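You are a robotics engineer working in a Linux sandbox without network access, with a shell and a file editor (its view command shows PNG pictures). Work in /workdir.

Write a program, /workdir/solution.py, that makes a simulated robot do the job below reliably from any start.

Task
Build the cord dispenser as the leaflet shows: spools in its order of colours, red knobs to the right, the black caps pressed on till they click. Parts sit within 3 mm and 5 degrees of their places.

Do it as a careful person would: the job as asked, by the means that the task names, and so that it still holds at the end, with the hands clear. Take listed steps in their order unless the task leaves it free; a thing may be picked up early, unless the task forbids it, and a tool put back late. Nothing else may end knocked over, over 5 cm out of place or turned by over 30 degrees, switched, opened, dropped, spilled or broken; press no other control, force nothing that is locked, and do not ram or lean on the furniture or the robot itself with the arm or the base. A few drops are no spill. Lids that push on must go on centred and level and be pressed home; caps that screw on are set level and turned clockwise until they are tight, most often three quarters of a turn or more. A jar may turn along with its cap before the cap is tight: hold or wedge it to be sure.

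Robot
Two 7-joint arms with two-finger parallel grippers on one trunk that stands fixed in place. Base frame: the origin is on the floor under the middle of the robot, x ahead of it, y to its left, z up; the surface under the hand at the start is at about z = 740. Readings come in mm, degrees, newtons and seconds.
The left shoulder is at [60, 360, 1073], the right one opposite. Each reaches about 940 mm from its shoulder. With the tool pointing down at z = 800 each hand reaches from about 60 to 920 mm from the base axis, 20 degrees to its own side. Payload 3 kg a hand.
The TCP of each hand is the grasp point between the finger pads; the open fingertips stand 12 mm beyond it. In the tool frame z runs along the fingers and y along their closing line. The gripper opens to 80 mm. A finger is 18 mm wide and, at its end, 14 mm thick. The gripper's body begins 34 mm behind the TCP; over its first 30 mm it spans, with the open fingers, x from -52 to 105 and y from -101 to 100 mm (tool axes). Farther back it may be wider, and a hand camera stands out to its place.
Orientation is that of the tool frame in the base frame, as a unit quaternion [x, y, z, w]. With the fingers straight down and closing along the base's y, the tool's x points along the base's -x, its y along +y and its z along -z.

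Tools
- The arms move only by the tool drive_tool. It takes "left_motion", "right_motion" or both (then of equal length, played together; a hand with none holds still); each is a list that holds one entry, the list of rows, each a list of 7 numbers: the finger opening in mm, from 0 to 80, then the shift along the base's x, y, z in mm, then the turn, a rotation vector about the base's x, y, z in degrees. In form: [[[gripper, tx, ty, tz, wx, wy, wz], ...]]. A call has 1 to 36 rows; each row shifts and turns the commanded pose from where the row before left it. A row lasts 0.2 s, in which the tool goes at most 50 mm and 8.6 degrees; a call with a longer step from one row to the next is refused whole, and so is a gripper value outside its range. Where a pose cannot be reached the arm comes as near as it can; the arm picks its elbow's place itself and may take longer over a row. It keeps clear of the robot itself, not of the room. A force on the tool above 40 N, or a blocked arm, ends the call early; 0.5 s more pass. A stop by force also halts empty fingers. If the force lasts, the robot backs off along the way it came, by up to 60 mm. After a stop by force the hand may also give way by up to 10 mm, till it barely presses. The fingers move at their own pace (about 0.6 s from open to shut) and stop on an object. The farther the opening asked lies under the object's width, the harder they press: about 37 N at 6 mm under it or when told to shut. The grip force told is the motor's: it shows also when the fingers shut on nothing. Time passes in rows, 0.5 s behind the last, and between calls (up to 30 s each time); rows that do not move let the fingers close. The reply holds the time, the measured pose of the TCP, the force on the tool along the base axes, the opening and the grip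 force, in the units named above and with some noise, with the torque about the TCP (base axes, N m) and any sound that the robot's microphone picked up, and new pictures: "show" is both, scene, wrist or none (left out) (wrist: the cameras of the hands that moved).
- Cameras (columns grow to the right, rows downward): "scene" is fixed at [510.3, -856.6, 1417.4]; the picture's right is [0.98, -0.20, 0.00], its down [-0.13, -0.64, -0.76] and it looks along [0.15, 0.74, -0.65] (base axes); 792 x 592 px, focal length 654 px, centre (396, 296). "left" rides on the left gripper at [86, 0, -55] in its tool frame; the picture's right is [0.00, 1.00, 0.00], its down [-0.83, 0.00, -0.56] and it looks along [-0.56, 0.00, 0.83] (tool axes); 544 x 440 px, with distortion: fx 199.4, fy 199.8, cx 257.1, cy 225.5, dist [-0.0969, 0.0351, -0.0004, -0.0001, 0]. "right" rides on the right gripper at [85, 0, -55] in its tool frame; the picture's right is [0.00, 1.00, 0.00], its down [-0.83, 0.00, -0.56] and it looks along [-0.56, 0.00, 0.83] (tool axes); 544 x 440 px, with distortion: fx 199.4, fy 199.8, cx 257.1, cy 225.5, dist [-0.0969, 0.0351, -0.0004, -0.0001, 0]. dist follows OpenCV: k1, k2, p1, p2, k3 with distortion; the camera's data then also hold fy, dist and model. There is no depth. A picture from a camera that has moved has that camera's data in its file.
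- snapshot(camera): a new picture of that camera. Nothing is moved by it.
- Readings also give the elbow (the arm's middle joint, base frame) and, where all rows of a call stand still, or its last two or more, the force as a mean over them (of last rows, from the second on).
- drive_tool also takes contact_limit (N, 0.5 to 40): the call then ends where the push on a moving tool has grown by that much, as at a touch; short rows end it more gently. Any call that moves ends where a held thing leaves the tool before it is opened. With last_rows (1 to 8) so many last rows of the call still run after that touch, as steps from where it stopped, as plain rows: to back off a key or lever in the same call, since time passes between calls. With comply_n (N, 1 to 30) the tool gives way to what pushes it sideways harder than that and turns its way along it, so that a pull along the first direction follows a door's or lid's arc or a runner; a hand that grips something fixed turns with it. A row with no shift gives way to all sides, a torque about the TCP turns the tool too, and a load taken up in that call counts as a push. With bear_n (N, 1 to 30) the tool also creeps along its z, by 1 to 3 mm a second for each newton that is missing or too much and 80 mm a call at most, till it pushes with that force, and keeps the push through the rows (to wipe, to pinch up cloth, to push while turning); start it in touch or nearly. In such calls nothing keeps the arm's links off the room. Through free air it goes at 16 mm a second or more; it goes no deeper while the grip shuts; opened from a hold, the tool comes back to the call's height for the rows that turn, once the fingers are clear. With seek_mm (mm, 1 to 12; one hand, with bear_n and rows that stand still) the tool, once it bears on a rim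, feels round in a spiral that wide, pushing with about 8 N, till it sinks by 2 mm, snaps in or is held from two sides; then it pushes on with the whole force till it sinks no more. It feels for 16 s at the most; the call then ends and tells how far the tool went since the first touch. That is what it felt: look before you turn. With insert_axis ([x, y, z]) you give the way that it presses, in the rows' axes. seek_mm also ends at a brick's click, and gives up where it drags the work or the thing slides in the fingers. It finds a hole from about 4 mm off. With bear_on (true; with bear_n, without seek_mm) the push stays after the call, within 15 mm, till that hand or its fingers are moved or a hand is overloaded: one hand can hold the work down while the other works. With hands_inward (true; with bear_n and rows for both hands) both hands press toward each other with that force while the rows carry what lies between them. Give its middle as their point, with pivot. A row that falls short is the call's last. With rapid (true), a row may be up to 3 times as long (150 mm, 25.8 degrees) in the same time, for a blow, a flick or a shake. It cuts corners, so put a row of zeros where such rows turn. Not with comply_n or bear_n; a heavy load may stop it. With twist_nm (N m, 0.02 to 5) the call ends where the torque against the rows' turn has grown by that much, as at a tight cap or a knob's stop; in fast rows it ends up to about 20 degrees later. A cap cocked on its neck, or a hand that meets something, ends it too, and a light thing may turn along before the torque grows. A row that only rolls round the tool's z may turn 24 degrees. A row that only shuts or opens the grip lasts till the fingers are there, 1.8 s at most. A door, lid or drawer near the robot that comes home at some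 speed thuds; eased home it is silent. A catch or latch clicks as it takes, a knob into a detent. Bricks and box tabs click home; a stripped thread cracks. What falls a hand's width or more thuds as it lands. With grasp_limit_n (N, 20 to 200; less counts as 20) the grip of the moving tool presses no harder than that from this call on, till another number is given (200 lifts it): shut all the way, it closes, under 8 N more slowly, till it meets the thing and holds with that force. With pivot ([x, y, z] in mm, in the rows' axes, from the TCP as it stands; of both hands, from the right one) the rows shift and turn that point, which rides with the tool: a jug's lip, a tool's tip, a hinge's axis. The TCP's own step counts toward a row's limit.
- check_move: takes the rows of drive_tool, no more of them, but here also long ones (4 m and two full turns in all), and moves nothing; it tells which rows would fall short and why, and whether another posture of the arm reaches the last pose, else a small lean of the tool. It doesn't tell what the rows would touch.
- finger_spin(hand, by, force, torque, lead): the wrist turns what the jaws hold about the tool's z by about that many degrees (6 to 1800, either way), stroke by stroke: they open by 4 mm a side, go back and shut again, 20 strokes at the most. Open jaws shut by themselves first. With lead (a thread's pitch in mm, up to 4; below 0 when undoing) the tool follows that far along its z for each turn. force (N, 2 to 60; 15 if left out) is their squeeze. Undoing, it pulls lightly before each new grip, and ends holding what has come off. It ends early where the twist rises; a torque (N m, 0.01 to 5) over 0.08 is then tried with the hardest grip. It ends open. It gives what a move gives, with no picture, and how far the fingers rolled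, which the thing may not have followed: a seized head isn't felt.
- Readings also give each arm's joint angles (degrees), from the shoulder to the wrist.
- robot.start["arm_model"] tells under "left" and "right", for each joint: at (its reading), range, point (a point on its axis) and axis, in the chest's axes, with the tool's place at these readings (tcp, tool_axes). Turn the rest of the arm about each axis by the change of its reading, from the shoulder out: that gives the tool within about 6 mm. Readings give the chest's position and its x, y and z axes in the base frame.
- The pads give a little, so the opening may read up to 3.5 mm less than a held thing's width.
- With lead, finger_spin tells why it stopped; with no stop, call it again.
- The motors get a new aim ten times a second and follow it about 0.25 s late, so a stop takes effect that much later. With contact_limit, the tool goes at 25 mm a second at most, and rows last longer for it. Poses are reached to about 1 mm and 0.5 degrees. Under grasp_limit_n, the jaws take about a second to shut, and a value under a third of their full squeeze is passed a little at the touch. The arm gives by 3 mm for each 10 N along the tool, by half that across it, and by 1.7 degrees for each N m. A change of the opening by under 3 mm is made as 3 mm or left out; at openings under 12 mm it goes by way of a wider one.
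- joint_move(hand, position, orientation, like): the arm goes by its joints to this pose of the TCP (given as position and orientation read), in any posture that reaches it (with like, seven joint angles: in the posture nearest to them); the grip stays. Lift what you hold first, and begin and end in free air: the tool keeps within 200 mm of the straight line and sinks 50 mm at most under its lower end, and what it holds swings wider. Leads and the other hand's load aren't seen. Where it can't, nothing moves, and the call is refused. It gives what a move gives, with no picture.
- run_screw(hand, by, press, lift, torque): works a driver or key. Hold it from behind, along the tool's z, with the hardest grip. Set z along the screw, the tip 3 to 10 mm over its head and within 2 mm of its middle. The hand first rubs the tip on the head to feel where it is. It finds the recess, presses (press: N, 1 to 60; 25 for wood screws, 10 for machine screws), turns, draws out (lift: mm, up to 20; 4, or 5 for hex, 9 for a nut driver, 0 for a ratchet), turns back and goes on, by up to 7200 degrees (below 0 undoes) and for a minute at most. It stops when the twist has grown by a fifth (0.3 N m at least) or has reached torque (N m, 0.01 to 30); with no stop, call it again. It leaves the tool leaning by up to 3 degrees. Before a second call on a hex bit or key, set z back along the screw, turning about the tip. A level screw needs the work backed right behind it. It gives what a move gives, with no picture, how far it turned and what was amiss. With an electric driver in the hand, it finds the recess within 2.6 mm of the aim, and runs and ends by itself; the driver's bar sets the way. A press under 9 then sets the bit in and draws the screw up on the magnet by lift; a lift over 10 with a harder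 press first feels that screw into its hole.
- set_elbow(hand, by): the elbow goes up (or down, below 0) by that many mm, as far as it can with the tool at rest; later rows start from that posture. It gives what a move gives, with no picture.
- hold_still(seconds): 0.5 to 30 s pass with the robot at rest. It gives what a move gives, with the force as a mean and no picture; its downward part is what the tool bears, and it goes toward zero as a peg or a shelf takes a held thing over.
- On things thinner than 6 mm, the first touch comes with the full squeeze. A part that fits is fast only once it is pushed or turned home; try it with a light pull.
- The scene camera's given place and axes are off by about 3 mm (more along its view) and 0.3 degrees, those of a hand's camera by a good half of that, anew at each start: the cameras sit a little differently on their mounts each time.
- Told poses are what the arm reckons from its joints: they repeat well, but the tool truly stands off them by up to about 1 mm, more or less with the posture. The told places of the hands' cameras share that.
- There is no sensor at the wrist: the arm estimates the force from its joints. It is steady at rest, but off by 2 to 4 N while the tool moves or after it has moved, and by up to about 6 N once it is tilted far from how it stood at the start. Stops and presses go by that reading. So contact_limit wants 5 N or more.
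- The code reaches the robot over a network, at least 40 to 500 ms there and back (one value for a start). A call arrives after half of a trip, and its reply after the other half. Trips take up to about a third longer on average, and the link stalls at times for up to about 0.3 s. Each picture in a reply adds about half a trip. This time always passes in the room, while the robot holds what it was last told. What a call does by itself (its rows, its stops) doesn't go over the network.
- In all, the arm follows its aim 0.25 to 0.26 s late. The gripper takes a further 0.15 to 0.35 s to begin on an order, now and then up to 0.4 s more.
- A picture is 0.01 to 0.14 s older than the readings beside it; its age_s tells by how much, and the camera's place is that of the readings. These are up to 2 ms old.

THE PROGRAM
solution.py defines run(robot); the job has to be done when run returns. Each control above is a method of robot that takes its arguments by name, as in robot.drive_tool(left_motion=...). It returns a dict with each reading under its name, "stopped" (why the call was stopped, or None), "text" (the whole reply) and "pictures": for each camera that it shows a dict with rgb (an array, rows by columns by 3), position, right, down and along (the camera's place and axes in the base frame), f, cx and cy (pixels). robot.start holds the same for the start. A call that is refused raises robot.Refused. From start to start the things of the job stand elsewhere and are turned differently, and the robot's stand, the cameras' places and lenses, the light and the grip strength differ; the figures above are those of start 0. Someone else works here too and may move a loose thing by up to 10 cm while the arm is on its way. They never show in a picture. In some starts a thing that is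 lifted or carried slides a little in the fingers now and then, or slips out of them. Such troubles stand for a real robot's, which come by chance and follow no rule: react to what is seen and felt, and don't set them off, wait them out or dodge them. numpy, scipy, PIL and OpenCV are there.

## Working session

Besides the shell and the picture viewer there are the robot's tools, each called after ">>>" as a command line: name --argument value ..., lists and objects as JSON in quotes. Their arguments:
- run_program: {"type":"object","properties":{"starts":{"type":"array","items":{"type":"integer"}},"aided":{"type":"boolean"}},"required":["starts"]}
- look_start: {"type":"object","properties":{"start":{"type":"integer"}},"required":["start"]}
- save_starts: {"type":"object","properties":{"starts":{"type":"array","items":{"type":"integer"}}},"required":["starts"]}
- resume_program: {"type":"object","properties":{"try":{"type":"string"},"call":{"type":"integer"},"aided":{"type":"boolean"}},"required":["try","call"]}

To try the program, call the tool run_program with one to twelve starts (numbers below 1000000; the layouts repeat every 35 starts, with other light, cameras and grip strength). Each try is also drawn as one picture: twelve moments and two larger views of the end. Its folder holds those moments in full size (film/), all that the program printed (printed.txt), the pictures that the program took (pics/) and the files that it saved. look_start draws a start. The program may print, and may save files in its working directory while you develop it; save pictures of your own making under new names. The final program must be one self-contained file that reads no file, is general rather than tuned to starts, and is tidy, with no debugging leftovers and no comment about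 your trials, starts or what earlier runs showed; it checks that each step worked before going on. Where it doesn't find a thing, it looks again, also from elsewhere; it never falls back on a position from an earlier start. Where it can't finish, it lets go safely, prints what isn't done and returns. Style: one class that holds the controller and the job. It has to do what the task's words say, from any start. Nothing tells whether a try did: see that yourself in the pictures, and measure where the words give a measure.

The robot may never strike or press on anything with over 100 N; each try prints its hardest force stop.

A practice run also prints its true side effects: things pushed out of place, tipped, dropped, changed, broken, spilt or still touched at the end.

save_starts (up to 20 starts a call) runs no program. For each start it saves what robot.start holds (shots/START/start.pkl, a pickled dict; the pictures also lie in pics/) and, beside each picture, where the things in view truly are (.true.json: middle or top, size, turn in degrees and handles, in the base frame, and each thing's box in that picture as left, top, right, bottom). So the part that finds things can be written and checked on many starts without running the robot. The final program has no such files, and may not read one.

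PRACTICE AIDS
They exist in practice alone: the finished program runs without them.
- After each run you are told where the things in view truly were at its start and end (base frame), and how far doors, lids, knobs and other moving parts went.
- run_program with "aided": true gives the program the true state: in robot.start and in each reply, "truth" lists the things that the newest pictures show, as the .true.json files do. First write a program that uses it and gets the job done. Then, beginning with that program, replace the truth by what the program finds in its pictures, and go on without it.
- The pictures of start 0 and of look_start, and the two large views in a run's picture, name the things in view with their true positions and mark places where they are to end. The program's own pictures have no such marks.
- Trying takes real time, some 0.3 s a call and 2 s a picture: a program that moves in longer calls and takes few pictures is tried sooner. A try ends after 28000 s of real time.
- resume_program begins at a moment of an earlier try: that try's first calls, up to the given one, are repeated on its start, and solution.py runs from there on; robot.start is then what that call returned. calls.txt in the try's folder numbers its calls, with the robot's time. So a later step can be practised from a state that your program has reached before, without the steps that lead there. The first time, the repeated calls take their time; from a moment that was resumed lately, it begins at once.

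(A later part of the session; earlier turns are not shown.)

```bash
cd /workdir; sed -n 1,124p dev/core.py; sed -n '/^def sample/,$p' dev/core.py; cat dev/core.py dev/see.py dev/job.py | awk '{l=length($0); if(l>120)a++; if(l>130)b++; if(l>140)c++} END{print a,b,c}'; python3 -c "import pyflakes" ; python3 -c "import pycodestyle"; python3 --version
```

```text
from itertools import product
import cv2
import numpy as np
from scipy.spatial.transform import Rotation

HANDS = ("left", "right")
X, Y, Z = np.eye(3)
DOWN = np.diag([-1.0, 1.0, -1.0])

# The hand camera as it is meant to sit in the tool frame.
CAMERA_PLACE = np.array([85.0, 0.0, -55.0])
CAMERA_AXES = Rotation.from_euler("YZ", [-34.2, 90], degrees=True).as_matrix()
PALM_TINT = np.array([1.03, 1.0, 0.94])


class Record:
    """A plain bundle of named values."""

    def __init__(self, **values):
        self.__dict__.update(values)


# ---------------------------------------------------------------- geometry

def unit(v):
    return v / np.maximum(np.linalg.norm(v, axis=-1, keepdims=True), 1e-9)


def wrap(angle, period=360.0):
    return (angle + period / 2) % period - period / 2


def turned(rotvec):
    return Rotation.from_rotvec(np.radians(rotvec)).as_matrix()


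def axes_of(heading, pitch=0.0, roll=0.0):
    """Axes whose x points along heading and rises by pitch, rolled about the level heading."""
    (ch, cp, cr), (sh, sp, sr) = np.cos(np.radians([heading, pitch, roll])), np.sin(np.radians([heading, pitch, roll]))
    return (np.array([[ch, -sh, 0], [sh, ch, 0], [0, 0, 1]]) @ np.array([[1, 0, 0], [0, cr, -sr], [0, sr, cr]])
            @ np.array([[cp, 0, -sp], [0, 1, 0], [sp, 0, cp]]))


def pose_from(place, axes, near=0.0):
    """The pose (x, y, z, heading, pitch, roll) of a frame, its heading within half a turn of near."""
    level = np.hypot(axes[0, 1], axes[1, 1])
    if level > 1e-6:
        angles = np.arctan2([-axes[0, 1], axes[2, 0], axes[2, 1]], [axes[1, 1], axes[2, 2], level])
    else:
        angles = np.arctan2([axes[1, 0], 0, axes[2, 1]], [axes[0, 0], 1, 0])
    heading, pitch, roll = np.degrees(angles)
    return np.array([*place, near + wrap(heading - near), pitch, roll])


def pose_at(place, heading=0.0, pitch=0.0, roll=0.0):
    return np.array([*place, heading, pitch, roll], float)


def point_on(pose, local):
    return pose[:3] + np.asarray(local, float) @ axes_of(*pose[3:]).T


def point_in(pose, point):
    return (np.asarray(point, float) - pose[:3]) @ axes_of(*pose[3:])


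def compose(pose, local):
    return pose_from(point_on(pose, local[:3]), axes_of(*pose[3:]) @ axes_of(*local[3:]), pose[3] + local[3])


def relative(pose, other):
    return pose_from(point_in(pose, other[:3]), axes_of(*pose[3:]).T @ axes_of(*other[3:]), other[3] - pose[3])


def inverse(pose):
    return relative(pose, np.zeros(6))


def shifted(pose, shift):
    return pose + np.r_[shift, 0, 0, 0]


def distance(a, b):
    return np.linalg.norm(a[:3] - b[:3])


def angle_between(a, b):
    return np.degrees(np.arccos(np.clip((np.sum(axes_of(*a[3:]) * axes_of(*b[3:])) - 1) / 2, -1, 1)))


def blend(start, end, count):
    """So many poses from start to end, over which the lean and the twist about the leaning axis change evenly."""
    def split(pose):
        axes = axes_of(*pose[3:])
        lean = unit(np.cross(Z, axes[:, 2])) * np.degrees(np.arccos(min(axes[2, 2], 1)))
        return np.r_[pose[:3], lean, pose_from(pose[:3], turned(-lean) @ axes, pose[3])[3]]

    return np.array([pose_from(step[:3], turned(step[3:6]) @ axes_of(step[6]), step[6])
                     for step in np.linspace(split(start), split(end), count)])


def boxes_at(pose, shape, margin=0.0):
    """A shape is a list of boxes (middle, half size); placed at a pose, each becomes a row of middle, axes and half size."""
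    axes = axes_of(*pose[3:])
    return np.array([[pose[:3] + axes @ middle, *axes.T, np.add(half, margin)] for middle, half in shape])


def heights(boxes):
    """The lowest and the highest point of these placed boxes."""
    half = (np.abs(boxes[:, 1:4, 2]) * boxes[:, 4]).sum(1)
    return (boxes[:, 0, 2] - half).min(), (boxes[:, 0, 2] + half).max()


def overlap(these, those):
    """Whether any of these placed boxes cuts into any of those."""
    a, b = np.broadcast_arrays(these[:, None], those[None])
    across = np.cross(a[..., 1:4, None, :], b[..., None, 1:4, :]).reshape(*a.shape[:2], 9, 3)
    ways = np.concatenate([a[..., 1:4, :], b[..., 1:4, :], across], -2).swapaxes(-1, -2)
    gap = np.abs((a - b)[..., :1, :] @ ways) - sum(box[..., 4:, :] @ np.abs(box[..., 1:4, :] @ ways) for box in (a, b))
    return (gap.max(-1) < 1e-6).any()


# ----------------------------------------------------------------- cameras
# A hand's frame has x the way its camera faces, y along the closing line and z from the fingers to the wrist.
def sample(image, uv):
    flat = uv.reshape(len(uv), -1, 2).astype(np.float32)
    values = cv2.remap(image, flat[..., 0], flat[..., 1], cv2.INTER_LINEAR, borderMode=cv2.BORDER_REPLICATE)
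    return values.reshape(uv.shape[:-1] + image.shape[2:])


# ------------------------------------------------------------ edge fitting
# An outline is an array of rows: point, tangent, outward way, sign of the outward change (0: any), whether it shows.

def edge(a, b, out, count, sign=1, shows=True, inset=0.04):
    a, b = np.array(a, float), np.array(b, float)
    rows = np.empty((count, 11))
    rows[:, :3] = a + (b - a) * np.linspace(inset, 1 - inset, count)[:, None]
    rows[:, 3:] = [*(b - a) / np.linalg.norm(b - a), *out, sign, shows]
    return rows


def arc(centre, u, v, radius, angles, out=None, sign=1, shows=True):
    c, s = np.cos(angles)[:, None], np.sin(angles)[:, None]
    rows = np.empty((len(angles), 11))
    rows[:, :3], rows[:, 3:6] = centre + radius * (c * u + s * v), c * v - s * u
    rows[:, 6:9] = c * u + s * v if out is None else out
    rows[:, 9], rows[:, 10] = sign, shows
    return rows


def placed(pose, parts):
    rows, axes = np.vstack(parts), axes_of(*pose[3:])
    rows[:, :9] = (rows[:, :9].reshape(-1, 3) @ axes.T).reshape(-1, 9)
    rows[:, :3] += pose[:3]
    return rows


def find_edges(view, image, outline, width, floor):
    """For each point of an outline the nearest clear edge across it: its place, normal and contrast."""
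    points = outline[:, :3]
    uv = project(view, points)
    along = unit(project(view, points + 0.5 * outline[:, 3:6]) - uv)
    normal = np.stack([-along[:, 1], along[:, 0]], 1)
    normal *= np.where(((project(view, points + 0.5 * outline[:, 6:9]) - uv) * normal).sum(1) < 0, -1, 1)[:, None]
    steps = np.arange(-width - 2, width + 2.01, 0.5)
    grid = (uv[:, None, None] + steps[None, :, None, None] * normal[:, None, None]
            + np.array([-1.2, 0, 1.2])[None, None, :, None] * along[:, None, None])
    profile = sample(image, grid).mean(2).reshape(len(uv), len(steps), -1)
    change = profile[:, 2:] - profile[:, :-2]
    sign = outline[:, 9:10]
    slope = np.where(sign == 0, np.sqrt((change ** 2).mean(2)), change.mean(2) * sign)
    contrast = slope / (np.abs(profile[:, 1:-1]).mean(2) + floor)
    steps = steps[1:-1]
    peak = np.zeros(slope.shape, bool)
    peak[:, 1:-1] = (slope[:, 1:-1] >= slope[:, :-2]) & (slope[:, 1:-1] > slope[:, 2:])
    merit = np.where(peak & (np.abs(steps) <= width), contrast * np.exp(-0.8 * (steps / width) ** 2), 0)
    row, best = np.arange(len(uv)), np.clip(merit.argmax(1), 1, len(steps) - 2)
    a, b, c = (slope[row, best + k] for k in (-1, 0, 1))
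    offset = steps[best] + np.clip(0.25 * (a - c) / np.minimum(a - 2 * b + c, -1e-9), -0.5, 0.5)
    return uv + offset[:, None] * normal, normal, np.where(merit[row, best] > 0, contrast[row, best], 0)


def fit(views, model, guess, spread, channel=None, widths=(8, 6, 4, 3, 2), swell=0.01):
    """Adjusts the numbers in guess, each within about its spread, until model(numbers, view) lies on the edges seen.

    The edges are sought in the light, or in a channel that runs from about 0 to 1. They may all lie some swell pixels
    outside or inside the outline. Returns the numbers and, for the worst view, the share of the outline that found an edge.
    """
    guess, spread = np.r_[guess, 0.0], np.r_[spread, swell]
    numbers, free = guess.copy(), np.flatnonzero(spread > 0)
    images = [channel(view) if channel else view.light for view in views]
    floor, weak = (0.7, 0.05) if channel else (0.015, 0.04)

    def misses(values):
        return [((project(view, model(values[:-1], view)[keep, :3]) - uv) * normal).sum(1) + values[-1]
                for view, (keep, uv, normal, _) in zip(views, found)]

    for width in widths:
        found = []
        for view, image in zip(views, images):
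            outline = model(numbers[:-1], view)
            keep = (outline[:, 10] > 1) | (outline[:, 10] > 0) & in_sight(view, outline[:, :3])
            if keep.sum() < 6:
                return guess[:-1], 0.0
            found.append((keep, *find_edges(view, image, outline[keep], width, floor)))
        trust = np.concatenate([np.clip(f[3] / weak - 0.5, 0, 2) / 2 for f in found])
        miss = np.concatenate(misses(numbers))
        slopes = np.stack([(np.concatenate(misses(numbers + 0.02 * step)) - miss) / 0.02
                           for step in np.eye(len(numbers))[free]], 1)
        for _ in range(4):
            weight = trust / (1 + (miss / max(0.3, width / 5)) ** 2) / 0.3 ** 2
            step = np.linalg.solve(slopes.T @ (slopes * weight[:, None]) + np.diag(spread[free] ** -2.0),
                                   slopes.T @ (weight * miss) + (numbers - guess)[free] / spread[free] ** 2)
            numbers[free] -= step
            miss = miss - slopes @ step
    return numbers[:-1], min(np.mean((np.abs(m) < 1.0) & (f[3] > weak)) for m, f in zip(misses(numbers), found))


# ---------------------------------------------------------------- outlines

PLINTH_HALF = np.array([91.8, 63.75])
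PLINTH_HEIGHT = 28.0
SLOT_X = 73.5
CHEEK_HALF = np.array([50.0, 4.5, 30.5])
CHEEK_FACE_GRID = np.array([(x, CHEEK_HALF[1], z) for x in range(-44, 45, 8) for z in range(-24, 25, 8)])
ROW_Y = 28.0
ROD_TIP = 179.0


def pad_outline(view):
    parts = []
    for side in (1, -1):
        inner, outer = side * (view.opening / 2 + 1), side * (view.opening / 2 + 9.4)
        parts += [edge((-8.75, inner, -9.57), (-8.75, outer, -9.57), -Z, 6, 1, 2, 0.2),
                  edge((-8.75, outer, -9.57), (-8.75, outer, 4.44), side * Y, 8, 1, 2, 0.15),
                  edge((-8.75, outer, 4.44), (10.93, outer, 4.44), side * Y, 8, 1, 2, 0.15),
                  edge((10.93, inner, 4.44), (10.93, outer, 4.44), X, 6, 1, 2, 0.2)]
    return placed(view.hand, parts)


def plinth_outline(pose, view, open_slots=()):
    """The plinth's frame lies in the middle of its top, x to the right and y to the back."""
    (a, b), low, eye = PLINTH_HALF, -25.8, point_in(pose, view.eye)
    parts = []
    for s in (1, -1):
        parts += [edge((-a, s * b, 0), (a, s * b, 0), s * Y, 30, 1, eye[1] * s < b - 3),
                  edge((-a, s * b, low), (a, s * b, low), s * Y - Z, 30, 1, eye[1] * s > b + 15),
                  edge((s * a, -b, 0), (s * a, b, 0), s * X, 24, 1, eye[0] * s < a - 3),
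                  edge((s * a, -b, low), (s * a, b, low), s * X - Z, 24, 1, eye[0] * s > a + 15)]
        for t in (1, -1):
            parts.append(edge((s * a, t * b, low + 2), (s * a, t * b, -2), s * X + t * Y, 5, 1,
                              (eye[0] * s > a) != (eye[1] * t > b)))
    for s in open_slots:
        inner, outer, half = s * 68.23, s * 80.5, 51.55
        parts += [edge((outer, -half, 0), (outer, half, 0), s * X, 16),
                  edge((inner, -half, 0), (inner, half, 0), -s * X, 16, 1, eye[0] * s > 38),
                  *(edge((inner, t * half, 0), (outer, t * half, 0), t * Y, 3) for t in (1, -1))]
    return placed(pose, parts)


def cheek_outline(pose, view, sunk=13.0):
    """A cheek's frame lies in its middle, x along it and y through it; what lies more than sunk below that may be hidden."""
    eye, parts = point_in(pose, view.eye), []
    for k, count in enumerate((20, 5, 12)):
        along, u, v = np.roll(np.eye(3), -k, 0)
        for one, two in product((u, -u), (v, -v)):
            corner, half = (one + two) * CHEEK_HALF, along * CHEEK_HALF
            facing = max((eye - corner) @ one, (eye - corner) @ two) > 20
            parts.append(edge(corner - half, corner + half, one + two, count, 0, facing, 0.8 / count))
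    for side in (1, -1):
        parts.append(arc((side * ROW_Y, np.copysign(CHEEK_HALF[1], eye[1]), 0.5), X, Z, 4.0, np.arange(12) * np.pi / 6, None, 0,
                         abs(unit(eye)[1]) > 0.4))
    outline = placed(pose, parts)
    outline[:, 10] *= outline[:, 2] > pose[2] - sunk
    return outline


def cylinder_outline(pose, view, half, radius, flange=0.0, sign=-1, count=10):
    """The outline of a cylinder along the x of pose; between flanges that stand so far above it only its near side shows."""
    eye = point_in(pose, view.eye)
    u = unit(eye * [0, 1, 1] + 1e-6 * Z)
    v = np.cross(X, u)
    rim = np.arccos(min(radius / (np.hypot(*eye[1:]) + 1e-6), 0.9))
    parts = []
    for s in (-1, 1):
        side, facing = np.cos(rim) * u + s * np.sin(rim) * v, eye[0] * s > half
        angles = np.linspace(-0.8, 0.8, 13) * rim + np.pi * (facing and not flange)
        parts += [edge(radius * side - half * X, radius * side + half * X, side, count, sign, inset=1.5 / count),
                  arc(s * half * X, u, v, radius + flange * facing, angles, s * X, sign)]
    return placed(pose, parts)


def spool_outline(pose, view):
    return cylinder_outline(pose, view, 15.6, 13.9, 0.8)


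def button_outline(pose, view, sign=-1):
    """The outline of a cap or of a rod's knob."""
    return cylinder_outline(pose, view, 8.4, 9.9, 0, sign)


def shaft_outline(pose, view, sign=-1):
    """A rod's frame lies in the middle of its knob, x toward its tip."""
    shaft = cylinder_outline(compose(pose, pose_at((100, 0, 0), 0)), view, 82, 3.3, 0, sign, 14)
    tip = cylinder_outline(compose(pose, pose_at((ROD_TIP - 3.7, 0, 0), 0)), view, 3, 3.1, 0, sign)
    return np.vstack([shaft[:14], shaft[27:41], tip[-13:]])
87 22 1
Python 3.13.15Traceback (most recent call last):
  File "<string>", line 1, in <module>
    import pyflakes
ModuleNotFoundError: No module named 'pyflakes'
Traceback (most recent call last):
  File "<string>", line 1, in <module>
    import pycodestyle
ModuleNotFoundError: No module named 'pycodestyle'
```

```bash
cd /workdir; for f in core see job; do awk -v f=$f 'length($0)>120{print f":"NR": "$0}' dev/$f.py; done
```

```text
core:103:     """A shape is a list of boxes (middle, half size); placed at a pose, each becomes a row of middle, axes and half size."""
core:165:     flat = cv2.undistortPointsIter(np.reshape(uv, (-1, 1, 2)).astype(float), np.array([[fx, 0, cx], [0, fy, cy], [0, 0, 1]]),
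core:190:         boxes += [((0, side * (opening / 2 + 8.6), -2), (11, 7.4, 11)), ((0, side * (opening / 2 + 16), 22), (13, 12, 14))]
core:267:     outside or inside the outline. Returns the numbers and, for the worst view, the share of the outline that found an edge.
core:342:     """A cheek's frame lies in its middle, x along it and y through it; what lies more than sunk below that may be hidden."""
core:351:         parts.append(arc((side * ROW_Y, np.copysign(CHEEK_HALF[1], eye[1]), 0.5), X, Z, 4.0, np.arange(12) * np.pi / 6, None, 0,
core:359:     """The outline of a cylinder along the x of pose; between flanges that stand so far above it only its near side shows."""
see:28:     """The workplace from above: how the channel changes along x and along y, no edge counting for more than a clear one.
see:40:             weight = cv2.erode(in_sight(view, points).astype(np.uint8), np.ones((5, 5), np.uint8))[..., None] * back[..., 2:] ** 4
see:48:     """The level rectangles of this size that stand out most in the channel, as poses of their tops; levels are those of top and foot."""
see:150:     along = np.stack([np.cos(np.radians(headings)), np.sin(np.radians(headings)), np.full(len(headings), -0.015)], 1)[:, None]
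see:169:     """The colours of the back row and of the front row, from left to right, in the leaflet's picture from above; and its y."""
see:189:                 best = miss.min(), (np.array(list(spots))[orders[miss.argmin()]].reshape(2, 3).tolist(), -np.mean(six, 0)[0])
see:212:     return np.linalg.solve(sum(across) + 0.002 * np.eye(3), sum(a @ spot for a, spot in zip(across, spots)) + 0.002 * place)
see:221:     return best_of(fit(views, outline, pose_at(centre, *turn), spread, lambda view: tinted(view, part.colour), swell=0.7)
see:246:     points = point_on(pose, [(x, radius * np.cos(a), radius * np.sin(a)) for x in np.linspace(-half, half, 9) for a in angles])
see:311:         ends = [view.eye + ray * ((levels + side * ROW_Y * np.sin(np.radians(pitch)) - view.eye[2]) / min(ray[2], -0.02))[:, None]
see:319:             if abs(unit(point_in(pose, view.eye))[1]) > 0.2 and -6 < heights(boxes_at(pose, CHEEK.shape))[0] - TABLE < 50:
see:324:     """The share of a cheek's outline that has a clear edge within so many pixels, times that of its face that has one hue."""
see:356:     """Measures cheeks, other than the known ones, at the likeliest of these poses, taken to be right within so many pixels."""
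see:361:     return [(squared(pose), score - 0.05) for pose, score in (fit_cheek(views, pose, [6] * 6) for pose in poses) if new(pose)]
see:385:     return np.sum((stands_out * seen)[:9]) / max(seen[:9].sum(), 5) - np.sum((stands_out * seen)[9:]) / max(seen[9:].sum(), 3)
see:437:     return Record(pose=relative(pose_at((0, 0, 0), 0, 0, 90), pose_at((along, 0, rise), 0, pitch)), width=61, penalty=5 * (not along), give=0)
see:459:                   *(slanted(9, heading, pitch, 26, 45, 8) for heading in range(0, 360, 15) if heading % 90 for pitch in (0, -20))])
see:472:                   *(over_cheek(x, pitch) for x, pitch in ((0, 0), (0, -20), (0, 20), (32, 0), (-32, 0), (-32, 20), (32, -36), (32, -48)))])
job:57:     shape = [((0, 0, 74), (28, 103, 42)), ((-68, 0, 80), (43, 18, 35)), ((40, 0, 80), (14, 20, 34)), ((0, 0, 185), (52, 52, 70))]
job:59:         shape += [((0, side * (opening / 2 + 7), -2), (9.3, 7.5, 10.3)), ((0, side * (opening / 2 + 15), 21), (9.3, 12, 13))]
job:88: FIRST_HOLE_SWINGS = 0.8 * np.array([(0, 0), (0, 1), (0, 2), (0, -1), (1, 0), (-1, 0), (0, 3), (1, 1), (-1, 1), (0, 4), (0, 5)])
job:89: LAST_HOLE_SWINGS = 0.5 * np.array([(0, -1), (0, -4), (2, -3), (-2, -3), (0, -8), (2, -6), (-2, -6), (0, 2), (4, -2), (-4, -2)])
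job:97:     """seat is where it belongs and local where it is, both in the plinth's frame; local is None while it is elsewhere."""
job:98:     return Record(name=name, kind=kind, colour=colour, pose=None, lost=True, rough=True, seat=None, goal=None, local=None,
job:113:     """The cost and the hand's pose, at the first of these poses of the part, of the best hold that is free at them all."""
job:161:                  ("set the right cheek", self.set_cheek, self.cheeks[0]), ("bring the plinth within reach", self.bring_plinth),
job:181:         """Tries a step until it works, clearing the hands after each failure. Gives what kept it from working, or None."""
job:285:             self.move("right", *(compose(self.plinth + (site - self.plinth) * k / count, grip) for k in range(count + 1)),
job:306:             self.set_spool(min(waiting, key=lambda spool: (spool.local is None, spool.lost or stretch("left", pose_at(spool.pose[:3])))))
job:331:                 min(mates, key=lambda mate: abs(mate.local[0] - spool.seat[0]) - abs(mate.seat[0] - spool.seat[0])).local = None
job:340:         return [mate for mate in self.spools.values() if mate is not spool and mate.local is not None and mate.seat[1] == spool.seat[1]]
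job:373:         """Brings the held rod before its hole. Whether it has tipped is seen behind the plinth, against the plain table."""
job:399:         """Puts the left fingers against the left cheek, above the rod's hole, so that a push does not shift the plinth."""
job:407:         """Leads the held rod from start to its seat. Where its tip meets a cheek, it is swung about in search of the hole."""
job:512:             self.arrive("left", lambda: shifted(self.holding_at(compose(self.plinth, shifted(cap.seat, -40 * X))), 35 * Z))
job:524:         """The hand's pose at which the flat side of its shut fingers stands so far outside this place of the plinth's frame."""
job:538:         """Brings each hand so much nearer to the other, keeping them to their line, and tells whether they were stopped."""
job:544:                 hand: shifted(self.aim[hand], 0.8 * (drift + (common - drift @ axis) * axis) - step * SIDES[hand] * axis)
job:575:         """Presses cap and knob toward each other, a little harder each time, until the cap clicks. One that droops is lifted."""
job:611:         for old, new, kinds in ((self.rod_board, rod_board, (ROD, CHEEK)), (self.spool_board, spool_board, (SPOOL, CAP))):
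job:641:         """Measures the plinth, and the spools on it, with this hand's camera. The first time, it measures the camera too."""
job:655:             views = [self.screened(self.look_at(hand, self.plinth[:3], self.plinth[3] + 90 + SIDES[hand] * turn, 200 + 12 * attempt))
job:658:                 fits = (fit(views, model, np.r_[self.plinth[:2] + (x, y), PLINTH_TOP, self.plinth[3] + turn, self.mount[hand]], spread)
job:660:                 numbers, score = best_of((numbers, score * (abs(numbers[2] - PLINTH_TOP) < 4)) for numbers, score in fits)
job:678:         pose, score = fit([self.screened(view)], lambda pose, view: plinth_outline(pose, view, slots), self.plinth, [3, 3, 0, 2, 0, 0],
job:697:         starts = [shifted(part.local, along * X) for along in (0, -5, 5)] + [part.seat] * int(distance(part.local, part.seat) > 3)
job:710:         pose, score = fit([self.screened(view, cheek) for view in views], cheek_outline, cheek.goal, [1.5, 1.5, 3, 1, 3, 0],
job:745:         """The poses of known parts that might be taken for this one: those of its colour, and for a cap the spools' shadows."""
job:758:             found = [(pose_at(place), abs(np.log(width / part.kind.blob)) + 0.15 * np.linalg.norm(unit(view.eye - place)[:2]))
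job:785:             guesses = self.sightings(part, self.survey(attempt - 1))[:3] if attempt else [part.pose] * (part.pose is not None)
job:807:             return self.screened(self.look_at(hand, guess[:3], bearing(hand, guess) + turn * SIDES[hand], gap + back), part)
job:836:                   if 0.6 < width / part.kind.blob < 1.35 and distance(place, guess) < 160 and point_in(self.table, place)[0] > 0
job:859:         return [part for part in self.parts if not part.lost and part is not without and not (self.load and self.load.part is part)]
job:878:             squeezed = tight and not hold and best_hold(hand, part, [start], grasp.pose, grasp.width + 2, obstacles, roll=25)
job:881:                 grips.append(Record(cost=cost + grasp.penalty + 20 * rank + 25 * (not hold), hand=hand, grasp=grasp, start=start,
job:889:             hold = grip.cost < least and best_hold(grip.hand, part, goals, grip.grasp.pose, grip.grasp.width + FINGER_ROOM,
job:897:         grips = [grip for grip in self.grips(part, part.pose if start is None else start, hands, **options) if not grip.grasp.give]
job:907:         yield from sorted((cradle for cradle in cradles if all(distance(cradle, mate.pose) > 35 for mate in self.standing())),
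job:923:         grips = self.grips(part, part.pose, sorted(HANDS, key=lambda hand: stretch(hand, pose_at(part.pose[:3]))), tight)
job:933:         """Picks the part up so that it can go to these poses on the plinth; if need be, it first moves it or its neighbours."""
job:971:             if mate.kind is SPOOL and not (mate.local is not None and self.has_rod(mate)) or mate.kind is CAP and mate.local is None:
job:986:         heading, obstacles = np.degrees(np.arctan2(along[1], along[0])), self.obstacles(lambda mate: mate is cheek, table=False)
job:991:             if point_in(self.table, end[:3])[0] > 45 and not overlap(boxes_at(end, [((0, 0, 0), CHEEK_HALF + (5, 0, 22))]), obstacles):
job:997:         for (_, shift, end), hand, pitch, turn in product(islice(useful, 30), reversed(HANDS), (0, -22, 22, -35, 35), range(0, 360, 45)):
job:1003:                 self.drive({hand: self.rows(hand, [], rest=3) + self.rows(hand, [shifted(self.aim[hand], shift)], 6)}, bear_n=14)
job:1022:         if distance(self.measured(hand), plan.pose) > 3.5 or not -3.5 - plan.grasp.give < self.grip(hand, 0) - width < 2.5:
job:1065:         """Takes the hand to where() near the plinth, and sees whether the plinth and the held part are still as they were."""
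job:1091:         self.play(hand, self.rows(hand, [], rest=5) + self.rows(hand, [shifted(self.aim[hand], 42 * way_out(self.aim[hand]))], 10))
job:1108:         self.mount[hand] = best_of(fit([view], lambda mount, view: pad_outline(mounted(view, mount)), [0.8 * a, b, 0.6 * a, 0, 0, 0],
job:1109:                                        [4, 4, 4, 0.1, 0.1, 0.2], widths=(5, 3, 2, 2)) for a, b in product((-3, 0, 3), repeat=2))[0]
job:1112:         return make_view(self.reading["pictures"][hand], self.reading[hand + "_position"], self.reading[hand + "_grip_width"],
job:1149:                 **{hand + "_motion": [[[float(value) for value in row] for row, _ in own]] for hand, own in rows.items()}, **options)
job:1152:         self.clicks += any(line.startswith("heard") and ("snap" in line or "click" in line) for line in self.reading["text"].splitlines())
job:1165:         """With feel, it goes slowly and gives False where it meets that many newtons; with show, it ends with a picture."""
job:1181:         return self.drive({hand: own + self.rows(hand, [], rest=count - len(own), start=own[-1][1]) for hand, own in rows.items()})
job:1191:         """Brings the hand from near this pose to within leeway of it, unless it is blocked or its joints do not allow it."""
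job:1216:         """Whether the hand, and what it holds, keeps well clear of everything at these poses, even if that sinks in the fingers."""
job:1228:         """Goes up as far as needed, across and down to this pose. Unless the hands work together, the other makes way."""
job:1244:         rows += self.rows(hand, [path[-1]], 28 if loaded else 40, 6 if loaded else 7.5, 2 * descends, rows[-1][1] if rows else None)
job:1247:         if (show or rest > 1) and (distance(self.measured(hand), pose) > 2 or angle_between(self.measured(hand), pose) > 1.5):
```

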